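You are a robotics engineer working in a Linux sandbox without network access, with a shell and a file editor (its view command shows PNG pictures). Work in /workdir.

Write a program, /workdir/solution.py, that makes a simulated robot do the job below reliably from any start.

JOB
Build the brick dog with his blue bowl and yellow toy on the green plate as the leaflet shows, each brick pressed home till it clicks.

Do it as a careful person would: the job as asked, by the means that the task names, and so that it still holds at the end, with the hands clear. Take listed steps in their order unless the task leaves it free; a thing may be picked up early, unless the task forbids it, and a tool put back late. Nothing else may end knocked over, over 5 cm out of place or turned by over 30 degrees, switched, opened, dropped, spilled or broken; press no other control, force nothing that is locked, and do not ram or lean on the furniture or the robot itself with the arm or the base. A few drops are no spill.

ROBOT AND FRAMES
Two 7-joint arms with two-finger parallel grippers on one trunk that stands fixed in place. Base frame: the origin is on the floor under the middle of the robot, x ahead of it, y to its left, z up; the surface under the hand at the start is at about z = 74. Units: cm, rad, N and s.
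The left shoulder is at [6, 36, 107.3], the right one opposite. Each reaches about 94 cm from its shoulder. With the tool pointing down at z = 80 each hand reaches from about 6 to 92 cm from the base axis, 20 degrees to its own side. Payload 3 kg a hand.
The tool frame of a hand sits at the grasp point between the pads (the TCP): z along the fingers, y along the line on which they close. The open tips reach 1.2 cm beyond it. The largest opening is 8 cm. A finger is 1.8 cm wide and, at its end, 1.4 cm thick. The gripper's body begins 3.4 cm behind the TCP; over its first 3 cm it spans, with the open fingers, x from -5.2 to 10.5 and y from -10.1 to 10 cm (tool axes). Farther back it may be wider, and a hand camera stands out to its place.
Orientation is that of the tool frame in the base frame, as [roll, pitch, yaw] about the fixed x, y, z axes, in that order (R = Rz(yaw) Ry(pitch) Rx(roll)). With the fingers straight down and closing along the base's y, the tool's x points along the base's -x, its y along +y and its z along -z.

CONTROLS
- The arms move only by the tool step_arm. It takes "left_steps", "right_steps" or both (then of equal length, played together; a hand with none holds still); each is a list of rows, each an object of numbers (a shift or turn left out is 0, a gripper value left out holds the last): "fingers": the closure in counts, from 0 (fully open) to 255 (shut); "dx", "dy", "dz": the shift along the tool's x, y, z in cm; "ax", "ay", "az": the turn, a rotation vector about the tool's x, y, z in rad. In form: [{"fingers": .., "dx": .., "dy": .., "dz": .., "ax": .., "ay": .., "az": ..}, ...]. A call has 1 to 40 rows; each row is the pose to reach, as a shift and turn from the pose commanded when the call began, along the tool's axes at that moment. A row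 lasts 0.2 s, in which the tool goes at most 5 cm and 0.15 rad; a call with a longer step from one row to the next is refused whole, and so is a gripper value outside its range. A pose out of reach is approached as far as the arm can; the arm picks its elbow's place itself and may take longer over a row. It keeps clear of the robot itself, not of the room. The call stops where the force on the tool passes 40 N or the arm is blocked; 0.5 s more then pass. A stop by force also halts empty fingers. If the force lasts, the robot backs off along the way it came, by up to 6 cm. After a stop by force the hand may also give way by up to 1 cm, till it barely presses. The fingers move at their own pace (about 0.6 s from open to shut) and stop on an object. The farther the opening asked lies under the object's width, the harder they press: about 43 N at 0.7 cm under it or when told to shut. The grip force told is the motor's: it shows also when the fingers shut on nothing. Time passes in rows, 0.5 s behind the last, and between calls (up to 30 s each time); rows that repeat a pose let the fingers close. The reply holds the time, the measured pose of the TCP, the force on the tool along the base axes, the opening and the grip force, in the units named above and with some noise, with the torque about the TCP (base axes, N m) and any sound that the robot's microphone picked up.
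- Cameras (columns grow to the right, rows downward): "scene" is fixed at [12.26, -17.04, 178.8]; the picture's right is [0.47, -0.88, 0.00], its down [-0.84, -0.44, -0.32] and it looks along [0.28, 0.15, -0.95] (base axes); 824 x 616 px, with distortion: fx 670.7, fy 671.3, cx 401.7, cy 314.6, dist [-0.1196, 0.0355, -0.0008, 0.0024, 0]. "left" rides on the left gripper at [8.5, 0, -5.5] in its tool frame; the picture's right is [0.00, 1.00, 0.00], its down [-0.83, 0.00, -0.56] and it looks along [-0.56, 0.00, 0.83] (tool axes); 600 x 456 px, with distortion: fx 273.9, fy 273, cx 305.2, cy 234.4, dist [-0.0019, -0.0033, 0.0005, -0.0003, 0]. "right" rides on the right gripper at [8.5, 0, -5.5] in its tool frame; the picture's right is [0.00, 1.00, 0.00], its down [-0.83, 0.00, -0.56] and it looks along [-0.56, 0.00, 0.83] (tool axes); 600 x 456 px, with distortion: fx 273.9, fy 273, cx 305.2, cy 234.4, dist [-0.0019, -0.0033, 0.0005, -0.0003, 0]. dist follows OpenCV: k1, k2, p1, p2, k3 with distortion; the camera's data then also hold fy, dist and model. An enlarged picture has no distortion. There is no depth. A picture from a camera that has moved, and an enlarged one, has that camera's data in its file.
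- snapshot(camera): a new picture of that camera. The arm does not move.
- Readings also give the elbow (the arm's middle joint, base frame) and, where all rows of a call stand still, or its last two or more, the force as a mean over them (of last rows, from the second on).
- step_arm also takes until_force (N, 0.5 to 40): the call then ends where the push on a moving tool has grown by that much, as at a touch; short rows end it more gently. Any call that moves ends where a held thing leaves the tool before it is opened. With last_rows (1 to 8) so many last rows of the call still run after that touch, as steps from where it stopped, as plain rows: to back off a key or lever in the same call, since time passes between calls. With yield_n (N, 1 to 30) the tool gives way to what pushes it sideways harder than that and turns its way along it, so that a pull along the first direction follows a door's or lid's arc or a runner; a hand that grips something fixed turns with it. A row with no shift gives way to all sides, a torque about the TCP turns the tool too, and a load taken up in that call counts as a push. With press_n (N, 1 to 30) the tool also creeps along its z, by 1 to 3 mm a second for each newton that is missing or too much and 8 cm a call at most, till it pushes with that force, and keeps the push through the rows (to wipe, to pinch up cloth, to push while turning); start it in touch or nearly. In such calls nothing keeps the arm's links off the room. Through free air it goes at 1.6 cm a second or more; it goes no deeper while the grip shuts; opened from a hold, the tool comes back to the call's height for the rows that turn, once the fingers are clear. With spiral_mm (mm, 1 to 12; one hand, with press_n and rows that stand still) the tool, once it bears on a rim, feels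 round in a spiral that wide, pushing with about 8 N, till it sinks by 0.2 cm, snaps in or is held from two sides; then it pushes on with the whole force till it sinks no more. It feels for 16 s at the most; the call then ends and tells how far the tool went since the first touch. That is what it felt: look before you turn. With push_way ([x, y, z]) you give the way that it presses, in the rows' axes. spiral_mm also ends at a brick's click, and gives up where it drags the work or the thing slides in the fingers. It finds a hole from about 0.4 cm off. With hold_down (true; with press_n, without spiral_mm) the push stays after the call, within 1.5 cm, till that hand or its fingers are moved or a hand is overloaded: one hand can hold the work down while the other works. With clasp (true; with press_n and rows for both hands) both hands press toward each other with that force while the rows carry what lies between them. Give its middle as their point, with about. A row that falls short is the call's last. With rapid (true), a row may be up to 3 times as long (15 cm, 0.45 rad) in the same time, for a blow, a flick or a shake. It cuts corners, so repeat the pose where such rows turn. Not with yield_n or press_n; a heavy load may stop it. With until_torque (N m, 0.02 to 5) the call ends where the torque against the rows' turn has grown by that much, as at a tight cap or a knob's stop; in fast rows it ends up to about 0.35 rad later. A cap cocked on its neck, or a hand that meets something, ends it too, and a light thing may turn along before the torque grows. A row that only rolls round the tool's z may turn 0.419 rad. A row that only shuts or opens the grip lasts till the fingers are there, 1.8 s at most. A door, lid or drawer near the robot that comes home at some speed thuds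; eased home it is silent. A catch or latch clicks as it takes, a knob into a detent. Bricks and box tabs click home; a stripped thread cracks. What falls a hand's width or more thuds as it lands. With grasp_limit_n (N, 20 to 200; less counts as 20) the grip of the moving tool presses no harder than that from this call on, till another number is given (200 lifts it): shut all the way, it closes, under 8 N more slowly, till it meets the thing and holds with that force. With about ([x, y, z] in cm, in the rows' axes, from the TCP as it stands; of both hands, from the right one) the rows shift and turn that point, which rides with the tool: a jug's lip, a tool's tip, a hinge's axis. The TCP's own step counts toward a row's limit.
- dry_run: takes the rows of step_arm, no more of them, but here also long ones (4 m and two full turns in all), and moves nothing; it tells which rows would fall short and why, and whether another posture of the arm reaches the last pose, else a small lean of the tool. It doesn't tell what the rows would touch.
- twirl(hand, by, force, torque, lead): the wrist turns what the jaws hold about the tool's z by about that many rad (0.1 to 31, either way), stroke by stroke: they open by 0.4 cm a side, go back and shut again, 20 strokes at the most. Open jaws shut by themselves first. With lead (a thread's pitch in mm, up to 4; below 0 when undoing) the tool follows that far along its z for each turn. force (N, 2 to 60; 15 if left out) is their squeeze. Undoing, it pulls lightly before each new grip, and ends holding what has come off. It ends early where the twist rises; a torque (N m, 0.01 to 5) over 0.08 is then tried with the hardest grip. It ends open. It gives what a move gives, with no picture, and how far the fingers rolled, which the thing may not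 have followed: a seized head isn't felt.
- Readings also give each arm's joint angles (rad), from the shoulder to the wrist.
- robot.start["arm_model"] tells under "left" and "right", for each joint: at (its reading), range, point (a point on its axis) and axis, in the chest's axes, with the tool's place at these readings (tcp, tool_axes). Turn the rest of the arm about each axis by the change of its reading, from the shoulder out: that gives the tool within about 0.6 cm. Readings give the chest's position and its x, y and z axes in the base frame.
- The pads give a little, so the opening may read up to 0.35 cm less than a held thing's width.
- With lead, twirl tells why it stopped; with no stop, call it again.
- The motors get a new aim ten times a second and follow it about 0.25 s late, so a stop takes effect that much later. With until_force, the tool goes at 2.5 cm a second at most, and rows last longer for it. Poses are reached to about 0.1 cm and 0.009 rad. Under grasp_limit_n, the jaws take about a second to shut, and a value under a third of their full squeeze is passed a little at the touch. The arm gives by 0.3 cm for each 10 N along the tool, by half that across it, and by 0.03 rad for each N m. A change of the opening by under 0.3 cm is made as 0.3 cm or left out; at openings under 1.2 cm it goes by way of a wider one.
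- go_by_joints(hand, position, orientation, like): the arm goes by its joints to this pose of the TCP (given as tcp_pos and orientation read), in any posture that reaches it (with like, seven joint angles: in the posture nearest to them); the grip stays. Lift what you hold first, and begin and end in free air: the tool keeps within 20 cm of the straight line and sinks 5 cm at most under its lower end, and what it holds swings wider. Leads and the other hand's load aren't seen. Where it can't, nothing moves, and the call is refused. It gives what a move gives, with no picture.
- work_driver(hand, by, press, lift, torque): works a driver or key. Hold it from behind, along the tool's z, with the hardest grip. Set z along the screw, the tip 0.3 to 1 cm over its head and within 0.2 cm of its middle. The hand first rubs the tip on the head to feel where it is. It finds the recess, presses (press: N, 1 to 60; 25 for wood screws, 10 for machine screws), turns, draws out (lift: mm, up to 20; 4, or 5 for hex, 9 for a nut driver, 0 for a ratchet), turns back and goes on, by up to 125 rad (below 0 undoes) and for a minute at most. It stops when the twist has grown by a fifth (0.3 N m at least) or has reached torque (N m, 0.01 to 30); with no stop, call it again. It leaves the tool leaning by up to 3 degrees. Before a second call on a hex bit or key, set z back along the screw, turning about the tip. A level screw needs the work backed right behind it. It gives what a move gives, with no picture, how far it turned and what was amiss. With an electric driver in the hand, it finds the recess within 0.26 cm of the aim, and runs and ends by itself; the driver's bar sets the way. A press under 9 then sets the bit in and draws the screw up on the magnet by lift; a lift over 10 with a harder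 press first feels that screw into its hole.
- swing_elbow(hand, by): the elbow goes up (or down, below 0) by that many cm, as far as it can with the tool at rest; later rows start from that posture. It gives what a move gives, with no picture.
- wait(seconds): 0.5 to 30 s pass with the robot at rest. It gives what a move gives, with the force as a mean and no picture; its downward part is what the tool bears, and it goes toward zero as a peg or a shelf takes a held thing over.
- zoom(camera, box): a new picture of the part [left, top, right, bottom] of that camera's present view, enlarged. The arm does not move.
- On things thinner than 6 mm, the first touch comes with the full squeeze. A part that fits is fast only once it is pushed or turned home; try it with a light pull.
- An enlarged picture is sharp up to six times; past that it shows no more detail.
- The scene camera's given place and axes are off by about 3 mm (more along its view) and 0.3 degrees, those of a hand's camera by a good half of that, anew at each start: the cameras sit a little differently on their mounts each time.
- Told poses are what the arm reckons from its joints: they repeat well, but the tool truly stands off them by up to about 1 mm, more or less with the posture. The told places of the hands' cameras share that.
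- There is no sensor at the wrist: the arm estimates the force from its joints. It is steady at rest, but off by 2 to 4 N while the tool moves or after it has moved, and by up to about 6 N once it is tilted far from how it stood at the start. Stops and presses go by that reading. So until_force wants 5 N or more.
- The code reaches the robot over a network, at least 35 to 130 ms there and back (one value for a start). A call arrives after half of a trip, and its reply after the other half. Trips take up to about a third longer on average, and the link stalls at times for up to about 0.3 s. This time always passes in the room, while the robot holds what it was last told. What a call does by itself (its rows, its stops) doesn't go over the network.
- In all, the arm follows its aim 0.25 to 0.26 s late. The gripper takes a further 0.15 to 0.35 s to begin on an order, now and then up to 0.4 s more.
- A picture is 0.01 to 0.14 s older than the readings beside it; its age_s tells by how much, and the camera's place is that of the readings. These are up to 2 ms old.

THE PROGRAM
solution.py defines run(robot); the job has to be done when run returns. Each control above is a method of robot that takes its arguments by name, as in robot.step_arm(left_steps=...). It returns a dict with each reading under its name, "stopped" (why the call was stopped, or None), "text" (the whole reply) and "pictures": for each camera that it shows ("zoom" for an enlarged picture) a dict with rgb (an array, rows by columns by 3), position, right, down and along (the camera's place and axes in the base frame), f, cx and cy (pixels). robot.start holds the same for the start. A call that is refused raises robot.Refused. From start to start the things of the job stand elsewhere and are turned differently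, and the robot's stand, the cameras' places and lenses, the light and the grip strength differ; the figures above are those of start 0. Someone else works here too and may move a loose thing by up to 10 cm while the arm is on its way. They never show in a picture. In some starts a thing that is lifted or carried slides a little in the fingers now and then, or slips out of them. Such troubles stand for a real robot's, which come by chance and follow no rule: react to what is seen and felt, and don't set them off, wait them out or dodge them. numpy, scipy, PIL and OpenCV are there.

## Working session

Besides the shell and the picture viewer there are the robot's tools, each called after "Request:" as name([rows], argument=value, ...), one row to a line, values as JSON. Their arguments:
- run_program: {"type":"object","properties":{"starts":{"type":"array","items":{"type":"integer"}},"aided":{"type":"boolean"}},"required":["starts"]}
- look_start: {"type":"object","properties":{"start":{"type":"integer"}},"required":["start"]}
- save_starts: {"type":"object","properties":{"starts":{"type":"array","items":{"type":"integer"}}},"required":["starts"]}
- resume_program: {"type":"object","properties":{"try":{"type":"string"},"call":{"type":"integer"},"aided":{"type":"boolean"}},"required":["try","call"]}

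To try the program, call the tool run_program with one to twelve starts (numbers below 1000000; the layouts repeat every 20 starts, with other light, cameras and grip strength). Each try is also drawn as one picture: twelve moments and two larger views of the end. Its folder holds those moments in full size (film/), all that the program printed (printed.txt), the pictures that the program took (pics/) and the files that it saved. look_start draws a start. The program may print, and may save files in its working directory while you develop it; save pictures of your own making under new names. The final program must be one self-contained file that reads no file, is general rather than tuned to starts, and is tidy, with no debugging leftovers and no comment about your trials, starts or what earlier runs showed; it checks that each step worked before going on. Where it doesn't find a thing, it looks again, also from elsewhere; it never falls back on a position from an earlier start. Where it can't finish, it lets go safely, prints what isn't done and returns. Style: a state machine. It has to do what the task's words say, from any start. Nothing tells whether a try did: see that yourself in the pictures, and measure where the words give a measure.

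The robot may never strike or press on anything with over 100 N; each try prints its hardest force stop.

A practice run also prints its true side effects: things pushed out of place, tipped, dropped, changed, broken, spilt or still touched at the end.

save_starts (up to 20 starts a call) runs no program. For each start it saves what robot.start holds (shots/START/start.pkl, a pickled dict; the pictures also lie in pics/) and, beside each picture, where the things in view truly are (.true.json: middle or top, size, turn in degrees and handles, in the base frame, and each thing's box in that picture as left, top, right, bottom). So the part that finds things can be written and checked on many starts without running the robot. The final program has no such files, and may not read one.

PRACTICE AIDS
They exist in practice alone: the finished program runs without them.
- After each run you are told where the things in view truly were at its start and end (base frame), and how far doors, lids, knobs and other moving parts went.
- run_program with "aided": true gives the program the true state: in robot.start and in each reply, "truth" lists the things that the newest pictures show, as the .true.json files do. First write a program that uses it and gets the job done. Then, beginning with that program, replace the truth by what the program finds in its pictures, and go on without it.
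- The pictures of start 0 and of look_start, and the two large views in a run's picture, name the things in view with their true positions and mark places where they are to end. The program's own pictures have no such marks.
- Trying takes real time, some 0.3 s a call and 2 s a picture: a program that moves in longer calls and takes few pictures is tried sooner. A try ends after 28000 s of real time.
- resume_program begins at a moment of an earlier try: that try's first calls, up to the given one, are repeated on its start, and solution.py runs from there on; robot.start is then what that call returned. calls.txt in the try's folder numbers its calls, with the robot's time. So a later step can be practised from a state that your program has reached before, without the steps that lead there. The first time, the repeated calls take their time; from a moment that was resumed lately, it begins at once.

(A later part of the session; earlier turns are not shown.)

```bash
cd /workdir; sed -n 250,610p src/i_job.py; cat src/z_dev.py
```

```text
            found = []
            for grasp in grasps(self.room, self.arms, thing, self.room.built, variety, self.is_refused):
                relay = grasp.load.ready and thing.kind == self.step.kind and not self.can_seat(grasp.arm, grasp.load)
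                turn = abs(grasp.arm.wrist_turn(grasp.tool) - grasp.arm.wrist_turn(grasp.arm.aim))
                found.append(grasp._replace(cost=grasp.cost + DETOUR * relay + 0.15 * turn + 0.3 * (grasp.arm is not self.arm)))
            best = min(found, key=lambda grasp: grasp.cost, default=None)
            if best and (best.cost < 5 or variety):
                break
        return best

    def can_seat(self, arm, load):
        ways = seatings(self.room, arm, load)
        return bool(ways) and (ways[0][0] < 3.5 or arm is self.builder())

    def builder(self):
        """The arm that gets at the plate best."""
        return min(self.arms, key=lambda arm: abs(np.linalg.norm(self.room.model[:2, 3] - arm.shoulder) - 48))

    def search(self):
        """Looks for the part that is needed: closely at all that is in doubt, on the model, and over the whole table."""
        room, kind = self.room, self.step.kind
        doubtful = [thing for thing in room.things
                    if not thing.inspected and (not thing.upright or room.surplus(thing.kind) > 0)]
        if not doubtful:
            if self.tries["scan"] == 0:
                self.lost = kind
                return State.SCAN
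            if self.tries["survey"] > 3:
                return self.fail(f"no {name_of(kind)} is to be had")
            room.things, self.tries["scan"] = [], 0
            self.refused.clear()
            return State.SURVEY
        thing = max(doubtful, key=lambda thing: (thing.kind == kind, room.inset(thing.centre) > 2.5))
        thing.inspected = True
        if self.look_from([(*(thing.centre[:2] - 3 * way[:2]), TABLE + 12, np.arctan2(way[1], way[0])) for way in circle(8)]):
            for found in self.examine(self.arm, thing, kind):
                found.inspected = True
        return State.CHOOSE

    def look_from(self, places):
        """Looks down from the handiest of these places, each with a heading. Tells whether one was in reach."""
        options = [(arm, hand_pose(place[:3], place[3])) for arm in self.arms for place in places]
        arm, tool = min(options, key=lambda option: option[0].strain(option[1]) + (option[0] is not self.arm)
                        + 0.1 * abs(option[0].wrist_turn(option[1])))
        if arm.strain(tool) == np.inf:
            return False
        self.take_over(arm)
        self.hover(arm, tool)
        self.look(arm)
        return True

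    def recover(self):
        """Looks for a part that has fallen or has been moved, on the table round the hand."""
        arm, room = self.arm, self.room
        known = room.surplus(self.lost)
        self.tries["scan"] = 0
        self.hang_down()
        self.take_over(arm)
        self.hover(arm, hand_pose((*arm.aim[:2, 3], TABLE + 18), heading_of(arm.aim)))
        self.look(arm, self.lost)
        return State.CHOOSE if room.surplus(self.lost) > known else State.SCAN

    def scan(self):
        """Looks for a fallen part on and round the model, from one side after another."""
        room, turn = self.room, (1, 3, 0, 2)[self.tries["scan"]] * np.pi / 2
        self.tries["scan"] += 1
        known = room.surplus(self.lost)
        if self.look_from([(*room.model[:2, 3], TABLE + 17, yaw_of(room.model) + turn)]):
            tints = self.tints(self.arm, apply(room.model, model_shape(room.built).outline * 1.3))
            room.model = fit_model([tints.view], room.built, room.model, 0.3).pose
            part = room.fallen(tints, self.lost, tints.filled)
            if part:
                room.add(part)
        return State.CHOOSE if room.surplus(self.lost) > known or self.tries["scan"] == 4 else State.SCAN

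    def approach(self):
        """Brings the hand over the part and looks at it closely."""
        plan, thing = self.grasp_plan, self.thing
        self.take_over(plan.arm)
        if not self.hover(plan.arm, hand_pose(plan.tool[:3, 3] + [0, 0, HOVER], heading_of(plan.tool)), plan.opening):
            self.refused.append((plan.arm, plan.tool))
            return State.CHOOSE
        self.look(plan.arm)
        found = [other for other in self.examine(plan.arm, thing, thing.kind) if other.kind == thing.kind]
        if not found:
            if thing in self.room.things:
                self.room.things.remove(thing)
            self.refused.append((plan.arm, plan.tool))
            self.lost = thing.kind
            return State.RECOVER if self.room.surplus(thing.kind) < 0 else State.CHOOSE
        self.thing = min(found, key=lambda other: distance(other.pose, thing.pose))
        self.thing.inspected = True
        self.grasp_plan = self.best_grasp(self.thing)
        if self.grasp_plan is None:
            return State.CHOOSE
        near = self.grasp_plan.arm is plan.arm and distance(plan.tool, self.grasp_plan.tool) < 1.5
        if near and abs(wrap(heading_of(self.grasp_plan.tool) - heading_of(plan.tool))) < 0.35:
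            return State.GRASP
        self.tries["approach"] += 1
        return State.GRASP if self.tries["approach"] % 3 == 0 else State.APPROACH

    def grasp(self):
        """Goes down on the part, takes it and makes sure that it came along."""
        plan, room = self.grasp_plan, self.room
        arm, closing = plan.arm, plan.tool[:3, 1]
        over = shifted(plan.tool, 3 * ([0, 0, 1] - closing[2] * closing))
        top = raised(over, HOVER - 4)
        self.take_over(arm)
        if distance(arm.aim, top) > 2.5 or np.linalg.norm(offset(arm.aim, top)[3:]) > 0.35:
            self.hover(arm, top, plan.opening)
        if not arm.reaches([over, plan.tool]):
            self.refused.append((arm, plan.tool))
            return State.CHOOSE
        arm.play(line(arm.aim, top) + line(top, over, 1.5), plan.opening)
        arm.feel(plan.tool)
        if distance(arm.tool, plan.tool) < 0.3:
            arm.set_fingers(0.0)
        squared = plan.load._replace(pose=squared_up(plan.load.pose))
        if not squared.width - 0.45 < arm.opening < plan.load.width + 0.1:
            arm.set_fingers(plan.opening)
            arm.play(line(arm.aim, over, 1.5) + line(over, top))
            self.tries["missed"] += 1
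            if self.tries["missed"] > 1:
                self.refused.append((arm, plan.tool))
            return State.APPROACH
        room.things.remove(self.thing)
        arm.load = squared if arm.opening < squared.width else plan.load
        if not room.on_model(self.thing):
            arm.go(raised(over, 1.0), 1.4)
        elif not self.lift_off():
            seat = apply(room.model, seat_of(self.step))
            if self.thing.kind == self.step.kind and np.linalg.norm(self.thing.pose[:3, 3] - seat) < 0.8:
                return self.release(False)
            self.let_go(RELEASE)
            arm.go(top)
            return self.fail(f"the {name_of(self.thing.kind)} is stuck on the wrong studs")
        return State.CARRY if self.measure_load() else State.SET_DOWN

    def carry(self):
        """Takes the part over its seat, unless it cannot go straight onto the model."""
        arm, room = self.arm, self.room
        self.take_over(arm)
        if arm.load.upside_down:
            return State.HAND_OVER
        if arm.load.kind != self.step.kind or not arm.load.ready or not self.can_seat(arm, arm.load):
            return State.SET_DOWN
        self.quarter = seatings(room, arm, arm.load)[0][1]
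        if not arm.travel(raised(self.seated(), 6.0), room):
            return State.CARRY
        tints = self.tints(arm)
        before = room.model
        self.follow_model(arm, tints)
        if distance(before, room.model) > 1.5 or abs(wrap(yaw_of(before) - yaw_of(room.model))) > 0.2:
            self.look(arm)
            return State.CARRY
        seen = inverse(tints.view.pose) @ room.model
        arm.learn_camera(tints.view, room.model, levelled(room.model))
        room.model = tints.view.pose @ seen
        return State.ALIGN

    def seated(self):
        """The tool's pose with the part on its seat."""
        return seat_pose(self.room.model, self.step, self.quarter) @ inverse(self.arm.load.pose)

    def hand_over(self):
        """Turns a part over: the other hand takes it from the side of its studs."""
        giver, taker = sorted(self.arms, key=lambda arm: arm is not self.arm)
        ways = handovers(giver, taker)
        if not ways:
            return State.SET_DOWN
        give, plan = ways[0]
        held = inverse(give @ giver.load.pose) @ plan.tool
        for arm, tool, opening in ((giver, give, None), (taker, moved(plan.tool, (0, 0, -APART, 0, 0, 0)), plan.opening)):
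            arm.travel(hanging(arm, tool), self.room, opening)
            if not arm.reaches(line(arm.aim, tool)[-40:]) or not arm.go(tool):
                self.hang_down()
                return State.SET_DOWN
        self.measure_load()
        take = giver.tool @ giver.load.pose @ held
        taker.go(moved(take, (0, 0, -3, 0, 0, 0)), 1.5)
        if taker.feel(take):
            taker.set_fingers(0.0)
        if abs(taker.opening - plan.load.width) < 0.45:
            self.let_go(1.6)
            self.arm, taker.load = taker, plan.load
        else:
            taker.set_fingers(plan.opening)
        self.hang_down()
        return State.CARRY if self.arm is taker and self.measure_load() else State.SET_DOWN

    def hang_down(self):
        """Draws back the hands that point at each other, the empty one first, and points them down again."""
        for arm in sorted(self.arms, key=lambda arm: arm.load is not None):
            if arm.aim[2, 2] > -0.6:
                back = moved(arm.aim, (0, 0, -APART, 0, 0, 0))
                down = hand_pose(hanging(arm, back)[:3, 3], heading_of(hanging(arm, back)))
                arm.play(line(arm.aim, back, 1.5) + line(back, down) + [down])

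    def set_down(self):
        """Puts the part on a free spot of the table, as upright as it can."""
        arm, room = self.arm, self.room
        self.take_over(arm)
        tool = free_spot(room, arm, self.builder(), self.is_refused)
        if tool is None:
            return self.fail("no free spot on the table")
        if not arm.travel(raised(tool, 5.0), room) or not arm.reaches([tool]):
            self.refused.append((arm, tool))
            return State.SET_DOWN
        self.look(arm)
        self.measure_load()
        spot = free_spot(room, arm, self.builder(), self.is_refused)
        if spot is None or distance(spot, tool) > 1.5 or np.linalg.norm(offset(spot, tool)[3:]) > 0.3:
            return State.SET_DOWN
        arm.go(raised(spot, 2.8))
        arm.feel(raised(spot, 0.05))
        pose = arm.tool @ arm.load.pose
        room.add(part_at(arm.load.kind, levelled(pose) if arm.load.rights_itself else pose))
        self.let_go(1.6)
        arm.go(raised(arm.aim, HOVER), 2.4)
        return State.CHOOSE

    def align(self):
        """Holds the part just over the studs and measures it against the model."""
        arm, room = self.arm, self.room
        self.tries["align"] += 1
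        if not self.measure_load() or not arm.load.ready or self.tries["align"] % 5 == 0:
            return State.SET_DOWN
        goal = shifted(self.seated(), 0.3 * room.model[:3, :3] @ sidestep(room.built) + [0, 0, 1.1])
        if arm.aim[2, 3] > goal[2, 3] + 2.5:
            arm.go(raised(goal, 2.0), 1.2)
        if not arm.feel(goal) or not self.sight():
            return State.CARRY if self.lift_off() else self.release(False)
        if arm.height_over(self.seated()) < 0.7:
            arm.go(raised(arm.aim, 1.0))
            return State.ALIGN
        return State.PRESS

    def press(self):
        """Sets the part on its studs and presses it home."""
        arm = self.arm
        seated = moved(self.seated(), (DITHER[self.tries["press"] % len(DITHER)], 0, 0, 0, 0, 0))
        self.tries["press"] += 1
        arm.sounds = ""
        arm.go(raised(seated, 0.7), 0.2)
        arm.circle_lightly(seated)
        height = self.press_home(seated, self.room.built, arm.height_over(seated))
        if "pop" in arm.sounds and self.room.built == NOSE:
            self.loose = [SNOUT]
        if "click" in arm.sounds and height < 0.2:
            return self.release("pop" not in arm.sounds)
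        return State.RESEAT

    def press_home(self, home, count, height):
        """Presses down on that step's part from a touch at that height, no harder than its studs call for.

        Gives the height at which the part is left.
        """
        arm = self.arm
        force, stalls = 2.5 + 3.0 * len(studs_under(count)), 0
        while stalls < 2 and "pop" not in arm.sounds and not ("click" in arm.sounds and height < 0.2):
            arm.bear_down(home, min(HARDEST, 1.25 * force) if stalls and count != NOSE else force, height)
            before, height = height, arm.height_over(home)
            stalls += before - height < 0.06 or height < -0.3
        arm.play([raised(home, height - 0.03)] * 2, pushing=True)
        return height

    def release(self, firm):
        """Leaves the part on its seat. Unless it is known to be firm, it is to be pressed on again."""
        if self.loose or not firm:
            self.loose.append(self.room.built)
        self.let_go(RELEASE)
        self.arm.go(raised(self.arm.aim, HOVER), 2.4)
        return State.FIRM_UP if self.loose else State.VERIFY

    def reseat(self):
        """The part stands on the studs. That tells its height, and with it the picture tells its place exactly."""
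        arm = self.arm
        worn_out = self.tries["press"] % len(DITHER) == 0
        if not self.loose and self.sight():
            height = arm.height_over(self.seated())
            if height < 0.17:
                return self.release(False)
            if not worn_out:
                if abs(height - STUD_HEIGHT) < 0.2:
                    ray = arm.load.pose[:3, 3] - arm.mount[:3, 3]
                    arm.load = arm.load._replace(pose=shifted(arm.load.pose, 0.8 * ray * (height - STUD_HEIGHT) / ray[2]))
                arm.go(raised(arm.aim, 0.5), 0.25)
                return State.PRESS
        if not self.lift_off():
            return self.release(False)
        return State.FIRM_UP if self.loose else State.SET_DOWN if worn_out else State.CARRY

    def firm_up(self):
        """Presses on a part that has not clicked or has come loose: with the load, or else with the shut fingertips."""
        arm, room, count = self.arm, self.room, self.loose.pop(0)
        top = studs_under(count).mean(0) + [0, 0, STEPS[count].kind.height + STUD_HEIGHT]
        if arm.load:
            home = room.model @ flat_pose(*top, self.quarter * np.pi / 2) @ inverse(arm.load.pose)
        else:
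            home = hand_pose(apply(room.model, top + [0, 0, FINGERTIP]), heading_of(arm.aim))
        arm.sounds = ""
        arm.go(raised(home, HOVER - 2), opening=None if arm.load else 0.0)
        arm.go(raised(home, 1.0), 1.0)
        height = self.press_home(home, count, STUD_HEIGHT)
        if "pop" in arm.sounds and count == NOSE:
            self.loose = [SNOUT]
        arm.go(raised(home, HOVER - 2), 2.4)
        if self.loose or arm.load:
            return State.FIRM_UP if self.loose else State.CARRY
        arm.set_fingers(2 * PITCH + RELEASE)
        if count == room.built and height > 0.25 and "click" not in arm.sounds:
            self.lost = self.step.kind
            return State.RECOVER
        return State.VERIFY

    def verify(self):
        """Makes sure that the part has stayed on its seat."""
        arm, room = self.arm, self.room
        tints = self.tints(arm)
        if presence(tints.view, fit_model([tints.view], room.built, room.model, 0.3).pose, room.built) < -0.05:
            self.lost = self.step.kind
            print(f"The {name_of(self.lost)} has not stayed on.")
            return State.RECOVER
        print(f"{room.built + 1} of {len(STEPS)}: the {name_of(self.step.kind)} is home.")
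        room.built += 1
        self.tries.clear()
        self.refused.clear()
        self.follow_model(arm, tints)
        return State.CHOOSE

    def finish(self):
        self.take_over(None)
        print("The dog, his bowl and his toy are built.")
        return State.DONE

    def give_up(self):
        print(f"Not done, since {self.trouble}. Still to go on: "
              + ", ".join(name_of(step.kind) for step in STEPS[self.room.built:]) + ".")
        arm = self.arm
        for _ in range(3):
            if arm and arm.load:
                self.attend(State.SET_DOWN)
        if arm and arm.load:
            arm.feel(raised(arm.aim, TABLE - arm.aim[2, 3]))
            self.let_go(RELEASE)
            arm.go(raised(arm.aim, HOVER))
        self.take_over(None)
        return State.DONE


def run(robot):
    Job(robot).run()


# ================================================================ development only
import pickle as _pk, time as _time, traceback as _tb
np.set_printoptions(precision=2, suppress=True, linewidth=200)
STOP_AT = 99
DROPS = 0.0
_log = open("log.txt", "w", buffering=1)
_S = {"n": 0, "t": 0, "state": ""}
def L(*a): print("%6.1f" % _S["t"], *a, file=_log)
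_print = print
def print(*a, **k):
    if k: return _print(*a, **k)
    L('PRINT', *a)
    if 'is home' not in a[0] and 'slipped' not in a[0]: _print(*a)
def _wrap(owner, name, after):
    get = owner.get if isinstance(owner, dict) else lambda n: getattr(owner, n)
    f = get(name)
    def g(*a, **k):
        r = f(*a, **k); after(r, *a, **k); return r
    if isinstance(owner, dict): owner[name] = g
    else: setattr(owner, name, g)
def _p(T): return "[%.2f %.2f %.2f y%.1f]" % (*T[:3, 3], np.degrees(yaw_of(T)))
def _o(o): return "mm%s mrad%s" % (np.round(o[:3] * 10, 1), np.round(o[3:] * 1000).astype(int))
def _play(r, arm, poses, opening=None, pushing=False, **k):
    q = arm.reply; _S["t"] = q["t"]
    L("   ", arm.side[0], len(poses), "rows ->", np.round(poses[-1][:3, 3], 2), "h%.0f" % np.degrees(heading_of(poses[-1])), "err", _o(offset(poses[-1], arm.tool)), "F", q[arm.side + "_wrist_force"],
      "o", arm.opening, q.get("heard") or "", q["stopped"] or "", "" if r else "FALSE", "until" if k else "")
_wrap(Arm, "play", _play)
def _view(v, arm, points=None):
    _S["n"] += 1; job = _S["job"]; room = job.room
    name = "v%03d_%d_%s%s" % (_S["n"], room.built, _S["state"], "" if points is None else "_z")
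    cv2.imwrite(name + ".png", v.rgb[..., ::-1])
    _pk.dump(dict(f=v.focal, middle=v.middle, told=v.pose, correction=np.eye(4), tool=v.tool, opening=arm.opening, side=arm.side, tint=arm.table_tint,
                  load=arm.load and (tuple(arm.load.kind), arm.load.pose), built=room.built, model=room.model, table=room.table, leaflet=room.leaflet, quarter=job.quarter,
                  things=[(t.kind and tuple(t.kind), t.pose, t.outline) for t in room.things]), open(name + ".pkl", "wb"))
    L("    pic", name)
_wrap(Arm, "view", _view)
_wrap(Arm, "reaches", lambda r, *a: r or L("    dry run: falls short"))
_wrap(Arm, "learn_camera", lambda r, arm, *a: L("    mount", np.round(arm.mount[:3, 3], 2), np.round(Rotation.from_matrix(arm.mount[:3, :3]).as_rotvec() * 1000)))
_wrap(Room, "add", lambda r, room, t: L("    +", name_of(t.kind) if t.kind else "lump %s" % np.ptp(t.outline, axis=0)[:2], _p(t.pose), "%.2f" % t.score, "" if t.upright or not t.kind else "TUMBLED up%s" % np.round(t.pose[:3, 2], 2), "" if r else "(not added)"))
_wrap(globals(), "fit_load", lambda r, view, l: L("    load", _o(offset(view.tool @ l.pose, r.pose)), "sup %.2f" % r.support, "in hand", np.round((inverse(view.tool) @ r.pose)[:3, 3], 2)))
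_wrap(globals(), "fit_model", lambda r, views, n, g, reach: L("    model", _p(r.pose), _o(offset(g, r.pose)), "sup %.2f" % r.support))
_wrap(globals(), "find_model", lambda r, tints, n, known=None: L("    found", r and (_p(r.pose), "agree %.2f area %.0f" % colour_agreement(tints, r.pose, n))))
_wrap(globals(), "has_risen", lambda r, *a: L("    risen", r))
_wrap(globals(), "recognise_fallen", lambda r, tints, mask, kind, floors: L("    fallen?", name_of(kind), "floors", np.round(floors, 1), r and (_p(r.pose), "up%s" % np.round(r.pose[:3, 2], 2), "%.2f" % r.score)))
_carry = Job.carry
def carry(self):
    arm, room = self.arm, self.room
    rng = _S.setdefault("rng", np.random.default_rng(int(1e4 * abs(arm.mount[0, 3] * 1e3)) % 2 ** 31))
    if DROPS and ("drop", room.built) not in _S and arm.load.ready and self.can_seat(arm, arm.load):
        _S["drop", room.built] = True
        if rng.random() < DROPS:
            self.take_over(arm)
            place = apply(room.model, (rng.uniform(-10.5, 10.5), rng.uniform(-5.5, 5.5), 0))
            tool = seat_pose(room.model, self.step, seatings(room, arm, arm.load)[0][1]) @ inverse(arm.load.pose)
            tool = hand_pose((*place[:2], TABLE + 3), heading_of(tool) + rng.uniform(-0.6, 0.6))
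            way = rng.normal(size=3) * [1, 1, 0]; way *= rng.uniform(0, 3.5) / np.linalg.norm(way)
            rows = [shifted(tool, k * way) for k in range(-3, 3)]
            lack = max(-Relief(room, place, room.built).gaps(apply(p, arm.points()), 1.6).min() for p in rows)
            rows = [raised(p, max(0, lack) + rng.uniform(0.5, 5)) for p in rows[:1]] * 1 + rows[1:]
            rows = [raised(p, rows[0][2, 3] - p[2, 3]) for p in rows]
            if max(arm.strain(p) for p in rows) < 5:
                arm.travel(rows[0], room)
                L("    DROP", name_of(arm.load.kind), "at", np.round(apply(inverse(room.model), rows[3][:3, 3]), 1), "speed %.0f" % (5 * np.linalg.norm(way)))
                kind, arm.load = arm.load.kind, None
                steps = arm._rows(rows[1:])
                for k, row in enumerate(steps):
                    if k: row["fingers"] = max(0, round(255 * (1 - (arm.opening + 1.5) / 8)))
                arm.reply = self.robot.step_arm(**{arm.side + "_steps": steps}); arm.aim = rows[-1]
                arm.set_fingers(0.0)
                raise LoadLost(kind)
    return _carry(self)
Job.carry = carry
_attend = Job.attend
def attend(self, state):
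    _S["job"], _S["state"] = self, state.name
    if self.room.built >= STOP_AT: return State.DONE
    t = _time.process_time()
    L(state.name, self.room.built, name_of(self.step.kind) if self.room.built < len(STEPS) else "")
    try: new = _attend(self, state)
    except Exception:
        L(_tb.format_exc()); raise
    if state is State.CHOOSE and new is State.APPROACH:
        g = self.grasp_plan; L("    plan", g.arm.side, name_of(g.load.kind), "cost %.1f" % g.cost, "ready", g.load.ready, "cpu %.1f" % (_time.process_time() - t))
    if state is State.SURVEY: L("    things", Counter(name_of(t.kind) if t.kind else "lump" for t in self.room.things), "leaflet", self.room.leaflet is not None and _p(self.room.leaflet))
    return new
Job.attend = attend
_run = run
def run(robot):
    if "left" not in robot.start.get("pictures", {}) or "right" not in robot.start.get("pictures", {}):
        pics = {s: robot.snapshot(camera=s) for s in SHOULDERS}
        robot.start["pictures"] = {s: pics[s]["pictures"][s] for s in SHOULDERS}
    _run(robot)
```

```bash
cd /workdir; ./build.sh; cat work/dr.py work/lg.sh work/fv.py work/sh.py work/dv.py work/ed.py; python work/dr.py 026 | cut -c1-260 | head -120
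```

```text
2133 solution.py
# dr.py RUN[_startN] : compact story of each drop
import sys,re,glob
for d in sorted(glob.glob('/workdir/runs/%s*'%sys.argv[1])):
    L=open(d+'/log.txt').read().split('\n'); print('==',d.split('/')[-1],sum('is home' in l for l in L),'home')
    on=False; out=''
    for i,l in enumerate(L):
        m=re.match(r' *[\d.]+ ([A-Z_]+) (\d+)',l)
        if 'DROP' in l or ('slipped' in l and not on) or 'not stayed' in l:
            if out: print(out)
            on=True; out='%d %s:'%(i+1,' '.join(l.split()[1:5]))
        elif on:
            if m: out+=' '+m.group(1)[:4].lower()
            elif 'pic' in l and 0: pass
            elif 'fallen?' in l:
                k=re.search(r"'(\[.*?\])', 'up(\[.*?\])', '(.*?)'",l)
                out+=' {z%.1f u%.2f s%s}'%(float(k.group(1).split()[2])-74,float(k.group(2)[1:-1].split()[2]),k.group(3)) if k else ' {-}'
            elif 'TUMBLED' in l and 'fallen?' not in L[i-1]: out+=' <T%.2f>'%float(re.search(r'up\[(.*?)\]',l).group(1).split()[2])
            elif 'FALSE' in l: out+=' !'
            elif 'falls short' in l: out+=' short'
            elif 'risen True' in l: out+=' RISEN'
            elif 'slipped' in l and 'DROP' not in ''.join(L[i-3:i]): out+=' SLIP'
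            elif 'is home' in l: print(out,'OK'); out=''; on=False
    if out: print(out,'END')
#!/bin/bash
# lg.sh run_start from,to [exclude]
sed -n "$2p" /workdir/runs/$1/log.txt | grep -v "${3:-mount\|found\|pic}" | sed 's/; the commanded pose.*got//; s/stopped in row/stop/; s/(the readings.*//; s/ rows ->//; s/err mm//; s/mrad//' | tr -s ' ' | cut -c1-${4:-135}
# fv.py cols scale run/vNNN:kindindex ... : run the fallen search on saved views, draw result
from dv import *
import sys,time
ims=[]
for a in sys.argv[3:]:
    run,ns=a.split(':')[:2]
    for n in ns.split(','):
        v=loadv('%s/v%03d_'%(run,int(n)),True); R=v.room; R.block_surroundings(v); t=Tints(v,v.d['tint'])
        kind=STEPS[int(a.split(':')[2]) if a.count(':')>1 else R.built].kind; t0=time.time()
        p=R.fallen(t,kind,t.filled,[th for th in R.things if th.kind==kind and not th.upright])
        im=draw(v,[(part_shape(kind),p.pose)] if p else [],blocked=False)
        cv2.putText(im,v.name+(' %.2f'%p.score if p else ' none'),(4,20),0,.75,(0,255,255),2,cv2.LINE_AA); ims.append(im)
        print(v.name,p and (round(p.score,2),p.pose[:3,3].round(1),p.pose[:3,2].round(2)),'%.1fs'%(time.time()-t0))
mont(ims,int(sys.argv[1]),'/workdir/work/m0.png',float(sys.argv[2]))
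# usage: sh.py cols scale run:n,n,n ...
from dv import *
pats=[f'{a.split(":")[0]}/v{int(n):03d}_' for a in sys.argv[3:] for n in a.split(':')[1].split(',')]
show(pats,int(sys.argv[1]),float(sys.argv[2]))
import glob,pickle,sys
_src=''.join(open(f).read() for f in sorted(glob.glob('/workdir/src/[a-y]_*.py')))
open('/workdir/work/_all.py','w').write(_src)
exec(compile(_src,'/workdir/work/_all.py','exec'),globals())
from mont import mont
np.set_printoptions(precision=3,suppress=True,linewidth=160)
def toolpose(r,h):
    T=np.eye(4);T[:3,:3]=Rotation.from_euler('xyz',r[h+'_orientation']).as_matrix();T[:3,3]=r[h+'_tcp_pos'];return T
def load(f,fingers=True):
    p,r=pickle.load(open(f,'rb')); v=View(p,camera_pose(p))
    h=min(('left','right'),key=lambda h:np.linalg.norm(np.array(r[h+'_tcp_pos'])-v.eye))
    v.tool=toolpose(r,h); v.hand=h; v.opening=r[h+'_opening']
    if fingers:
        for b in finger_boxes(v.opening): v.block(apply(v.tool,b))
    return v
def draw(v,items,k=1,gamma=0.7,blocked=True):
    im=(255*(v.rgb[...,::-1]/255.)**gamma).astype(np.uint8)
    im=cv2.resize(im,None,fx=k,fy=k,interpolation=cv2.INTER_CUBIC)
    if blocked:
        cs,_=cv2.findContours(cv2.resize(v.blocked,None,fx=k,fy=k,interpolation=cv2.INTER_NEAREST),cv2.RETR_LIST,cv2.CHAIN_APPROX_NONE); cv2.drawContours(im,cs,-1,(255,0,255),1)
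    for shape,pose in items:
        e=Edges(v,shape,pose,most=4000)
        if not len(e.points): continue
        px,_=e.project(pose); ag=e.agreement(pose)
        for p,a in zip(px,ag): cv2.circle(im,tuple(np.round(((p+.5)*k-.5)*8).astype(int)),8,(0,int(255*min(1,a*1.5)),int(255*min(1,2-2*a))),-1,cv2.LINE_AA,3)
    return im
def kindof(t): return t and Kind(*t)
def loadv(pat,blockload=False):
    f=sorted(glob.glob('/workdir/runs/'+pat+'*.pkl'))[0]
    d=pickle.load(open(f,'rb')); rgb=cv2.imread(f[:-4]+'.png')[...,::-1]; T=d['told']
    v=View(dict(rgb=rgb,f=d['f'],cx=d['middle'][0],cy=d['middle'][1],right=T[:3,0],down=T[:3,1],along=T[:3,2],position=T[:3,3]),T@d['correction'])
    v.tool=d['tool'];v.d=d;v.name=f.split('/')[-2][4:]+' '+f.split('/')[-1][:-4]
    for b in finger_boxes(d['opening']): v.block(apply(v.tool,b))
    v.load=d['load'] and Load(Kind(*d['load'][0]),d['load'][1])
    R=v.room=Room();R.table,R.leaflet,R.model,R.built=d['table'],d['leaflet'],d['model'],d['built']
    R.things=[Thing(kindof(k),p,o) for k,p,o in d['things']]
    if blockload and v.load: v.block(apply(v.tool@v.load.pose,part_shape(v.load.kind).outline),int(0.15*v.scale_at(v.tool[:3,3]))+1)
    return v
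def show(pats,cols=3,scale=1,over=True,gamma=.6,out='m0.png'):
    ims=[]
    for p in pats:
        v=loadv(p);items=[]
        if over and v.load: items.append((part_shape(v.load.kind),v.tool@v.load.pose))
        im=draw(v,items,gamma=gamma,blocked=False);cv2.putText(im,v.name,(4,16),0,.55,(0,255,255),1,cv2.LINE_AA);ims.append(im)
    mont(ims,cols,'/workdir/work/'+out,scale)
def sub(path, old, new):
    path='/workdir/src/'+path; s=open(path).read()
    assert s.count(old)==1, (path, s.count(old), old[:70])
    open(path,'w').write(s.replace(old,new))
def between(path, first, last, new):
    """replace from the start of `first` up to (not including) `last`"""
    path='/workdir/src/'+path; s=open(path).read()
    assert s.count(first)==1, (path, s.count(first), first)
    i=s.index(first); j=len(s) if last is None else s.index(last,i+1)
    open(path,'w').write(s[:i]+new+s[j:])
== 026_start1 5 home
89 DROP white 2x2 brick: reco scan {z0.9 u1.00 s0.96} choo appr {z0.8 u1.00 s0.97} gras carr alig pres rese firm veri prin choo appr gras carr
186 DROP white 2x2 brick: reco choo appr gras carr alig pres veri prin choo appr gras carr
261 DROP yellow 2x2 brick: reco {z0.9 u1.00 s0.91} choo appr {-} reco {z0.9 u1.00 s0.88} choo appr {z1.1 u1.00 s0.94} gras carr alig pres veri prin choo appr gras carr alig pres veri prin choo appr gras carr alig pres veri prin choo appr gras carr
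454 DROP brown 2x8 plate: reco <T0.00> <T-0.00> {z1.0 u0.98 s0.89} choo sear <T-1.00> {z1.0 u0.98 s0.84} choo sear choo sear <T-1.00> {z6.4 u0.11 s0.70} choo appr <T0.00> {z9.2 u0.02 s0.65} choo sear choo sear choo sear <T-1.00> {z6.5 u0.14 s0.59} choo sear sc
== 026_start10 17 home
141 DROP white 2x2 brick: reco scan {z1.0 u1.00 s0.94} choo appr {z1.0 u1.00 s0.97} gras carr alig pres veri prin choo appr gras carr
223 DROP yellow 2x2 brick: reco <T-1.00> {z2.2 u-1.00 s0.90} choo appr <T-1.00> {-} gras carr hand carr set_ choo appr gras carr alig pres veri prin choo appr gras carr alig pres veri prin choo appr gras carr set_ choo appr gras carr alig pres veri prin choo a
512 DROP brown 2x4 brick: reco <T-1.00> {-} {-} choo appr <T-1.00> {z2.3 u-1.00 s0.81} gras carr hand carr set_ choo appr gras carr alig pres veri prin choo appr gras carr
632 DROP white 2x2 brick: reco <T-1.00> {z2.4 u-1.00 s0.95} choo appr <T-1.00> {z2.4 u-1.00 s0.95} gras carr hand carr set_ choo appr gras carr alig pres veri prin choo appr gras carr set_ choo appr gras carr
784 DROP brown 2x2 brick: reco <T-1.00> {z2.3 u-1.00 s0.87} choo appr <T-1.00> {z2.4 u-1.00 s0.92} gras carr hand carr set_ choo appr gras carr alig pres veri prin choo appr gras carr
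904 DROP black 2x2 plate: reco <T-1.00> {z1.2 u-1.00 s0.92} choo appr <T-1.00> {z0.9 u-1.00 s0.95} gras carr hand carr alig pres veri prin choo sear choo sear choo appr gras carr
1013 DROP red 2x2 plate: reco <T-1.00> {z1.1 u-1.00 s0.91} choo appr <T-1.00> {z1.1 u-1.00 s0.91} gras carr hand carr set_ choo appr gras carr alig pres veri prin choo appr gras carr alig pres veri prin choo appr gras carr
1179 DROP beige 2x3 brick: reco choo appr gras carr set_ choo appr gras carr alig pres veri prin choo appr gras carr alig pres veri prin choo appr gras SLIP reco choo appr gras carr set_ choo appr gras carr alig pres veri prin choo appr gras carr set_ choo app
== 026_start11 17 home
180 PRINT The yellow 2x2: reco choo appr gras carr alig pres veri prin choo appr gras carr alig pres veri prin choo appr gras carr alig pres veri prin choo appr gras carr alig pres veri prin choo appr gras carr alig pres veri prin choo appr gras carr set_ choo
515 DROP brown 2x2 brick: reco <T-0.00> {z1.9 u-0.00 s0.81} choo appr gras carr alig pres veri prin choo appr gras carr SLIP reco choo appr gras carr alig pres veri prin choo appr gras carr alig pres veri prin choo appr gras carr
712 DROP brown 1x2 brick: reco <T0.00> {z0.7 u0.05 s0.87} choo appr <T0.00> {z0.8 u-0.04 s0.93} gras carr set_ choo appr gras carr alig pres veri prin choo appr gras carr
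818 DROP beige 2x3 brick: reco {z2.7 u-0.95 s0.91} choo appr {z2.7 u-0.95 s0.88} gras carr hand SLIP reco <T-1.00> {z2.4 u-1.00 s0.96} choo appr <T-1.00> {z2.4 u-1.00 s0.93} gras carr hand carr set_ choo appr gras carr alig pres veri prin choo appr gras carr a
1098 DROP brown 2x2 brick: reco {z3.6 u1.00 s0.87} {z8.4 u-0.23 s0.62} choo appr {z3.5 u1.00 s0.90} appr {z3.6 u1.00 s0.84} gras carr alig pres veri prin choo appr gras carr
1195 DROP black 1x2 brick: reco scan {-} {z2.6 u0.63 s0.62} choo appr {z1.0 u1.00 s0.63} appr {-} reco scan {-} {z2.6 u0.64 s0.61} choo appr {z1.9 u0.43 s0.64} appr {z3.0 u-0.26 s0.64} gras ! short choo appr {z1.0 u1.00 s0.69} appr {-} reco scan {-} {z1.8 u-0.
== 026_start13 14 home
132 DROP white 2x2 brick: reco scan {z1.4 u0.97 s0.84} choo appr {z1.3 u0.97 s0.89} gras carr alig pres rese firm veri prin choo appr gras carr alig pres veri prin choo appr gras carr alig pres veri prin choo appr gras short choo appr gras carr
331 DROP orange 2x2 plate: reco <T-1.00> choo appr {z1.1 u-1.00 s0.86} gras carr hand carr alig pres veri prin choo appr gras carr alig pres veri prin choo appr gras carr alig pres veri prin choo appr gras carr
517 DROP white 2x2 brick: reco <T-0.00> {z1.6 u-0.00 s0.89} choo appr <T0.00> {z1.9 u0.00 s0.86} gras carr set_ <T0.00> choo appr <T-0.00> {z1.6 u-0.00 s0.93} gras carr set_ choo appr gras carr alig pres veri prin choo appr gras carr alig pres veri prin choo a
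697 DROP black 2x2 plate: reco choo appr gras carr alig pres veri prin choo appr gras carr
768 DROP red 2x2 plate: reco scan {z5.5 u1.00 s0.78} choo appr {z5.6 u1.00 s0.92} gras carr alig pres veri prin choo appr gras carr alig pres veri prin choo appr gras carr alig pres veri prin choo appr gras carr alig pres veri prin choo appr gras carr
992 DROP black 1x2 plate: reco scan scan {-} {z7.5 u-0.05 s0.54} {-} choo appr reco scan scan {-} {z7.4 u-0.04 s0.55} choo appr reco scan scan {-} scan scan choo sear surv choo sear scan scan {-} scan scan choo sear surv choo appr reco scan scan {-} {z7.4 u-0.
== 026_start16 4 home
272 DROP orange 2x2 plate: reco scan {z1.8 u0.87 s0.78} choo sear {z1.8 u0.89 s0.74} choo sear choo sear surv choo sear scan {z1.8 u0.88 s0.80} choo sear {z1.8 u0.89 s0.74} choo sear choo sear surv choo sear choo sear choo sear scan {z1.8 u0.87 s0.79} choo sea
== 026_start3 15 home
202 DROP yellow 2x2 brick: reco scan {z1.0 u1.00 s0.89} choo appr {z1.0 u1.00 s0.94} gras carr alig pres veri prin choo appr gras carr alig pres veri prin choo appr gras carr alig pres veri prin choo appr gras carr alig pres veri prin choo appr gras carr set_ 
666 DROP red 2x2 plate: reco <T-1.00> {z1.0 u-1.00 s0.83} choo appr {z1.1 u-1.00 s0.94} gras carr hand carr alig pres veri prin choo appr gras carr
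763 DROP brown 1x2 brick: reco scan {-} {z3.2 u-0.29 s0.65} choo appr {z0.9 u0.97 s0.67} gras set_ choo appr gras carr alig pres veri prin choo appr gras carr
874 DROP beige 2x3 brick: reco choo appr gras carr set_ choo appr gras carr alig pres veri prin choo appr gras carr
976 DROP white 1x2 plate: reco {z1.2 u-0.61 s0.88} choo appr {z1.0 u-0.62 s0.86} gras appr <T0.00> {z2.3 u-0.60 s0.69} appr {z1.1 u-0.64 s0.90} appr {z1.0 u-0.59 s0.94} gras appr <T0.00> {z1.0 u-0.63 s0.95} gras appr {z1.0 u-0.63 s0.94} gras carr hand carr set
1209 DROP brown 2x2 brick: reco scan {-} scan {-} {-} scan scan choo sear {z1.5 u-0.00 s0.85} choo appr <T0.00> {z1.6 u0.00 s0.95} gras carr set_ give set_ set_ set_ ! END
== 026_start6 5 home
324 DROP brown 2x8 plate: reco {z4.9 u0.07 s0.64} choo appr <T0.00> <T0.00> {z7.2 u0.02 s0.74} appr <T0.01> <T0.00> {z7.5 u0.01 s0.69} reco scan {z2.4 u0.65 s0.65} choo sear {-} choo sear choo sear {z3.1 u-0.35 s0.57} choo appr choo appr surv <T0.00> choo sear
== 026_start8 14 home
255 DROP blue 2x2 brick: reco <T-1.00> {z2.3 u-1.00 s0.88} choo appr <T-1.00> {z2.4 u-1.00 s0.84} gras carr hand carr alig pres veri prin choo appr gras carr
345 DROP orange 2x2 plate: reco choo appr gras carr alig pres veri prin choo appr gras carr alig pres veri prin choo appr gras short choo appr gras carr alig pres veri prin choo appr gras short choo appr gras short choo appr ! choo appr ! ! choo appr ! ! choo 
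884 DROP beige 2x3 brick: reco <T0.00> {z1.6 u0.00 s0.84} choo appr <T0.00> {z1.6 u0.00 s0.90} gras carr set_ choo appr gras carr alig pres veri prin choo appr gras carr
985 DROP white 1x2 plate: reco choo appr appr gras set_ choo appr appr gras carr alig pres veri prin choo appr gras carr
1091 DROP black 1x2 plate: reco scan {z8.0 u-0.58 s0.61} choo appr {z6.0 u0.84 s0.78} appr reco scan ! {z9.7 u0.13 s0.73} {z2.7 u0.09 s0.56} choo appr {z7.3 u0.01 s0.75} appr {-} reco scan ! {z7.1 u-0.94 s0.56} choo appr reco scan ! {z9.8 u0.16 s0.73} choo app
```

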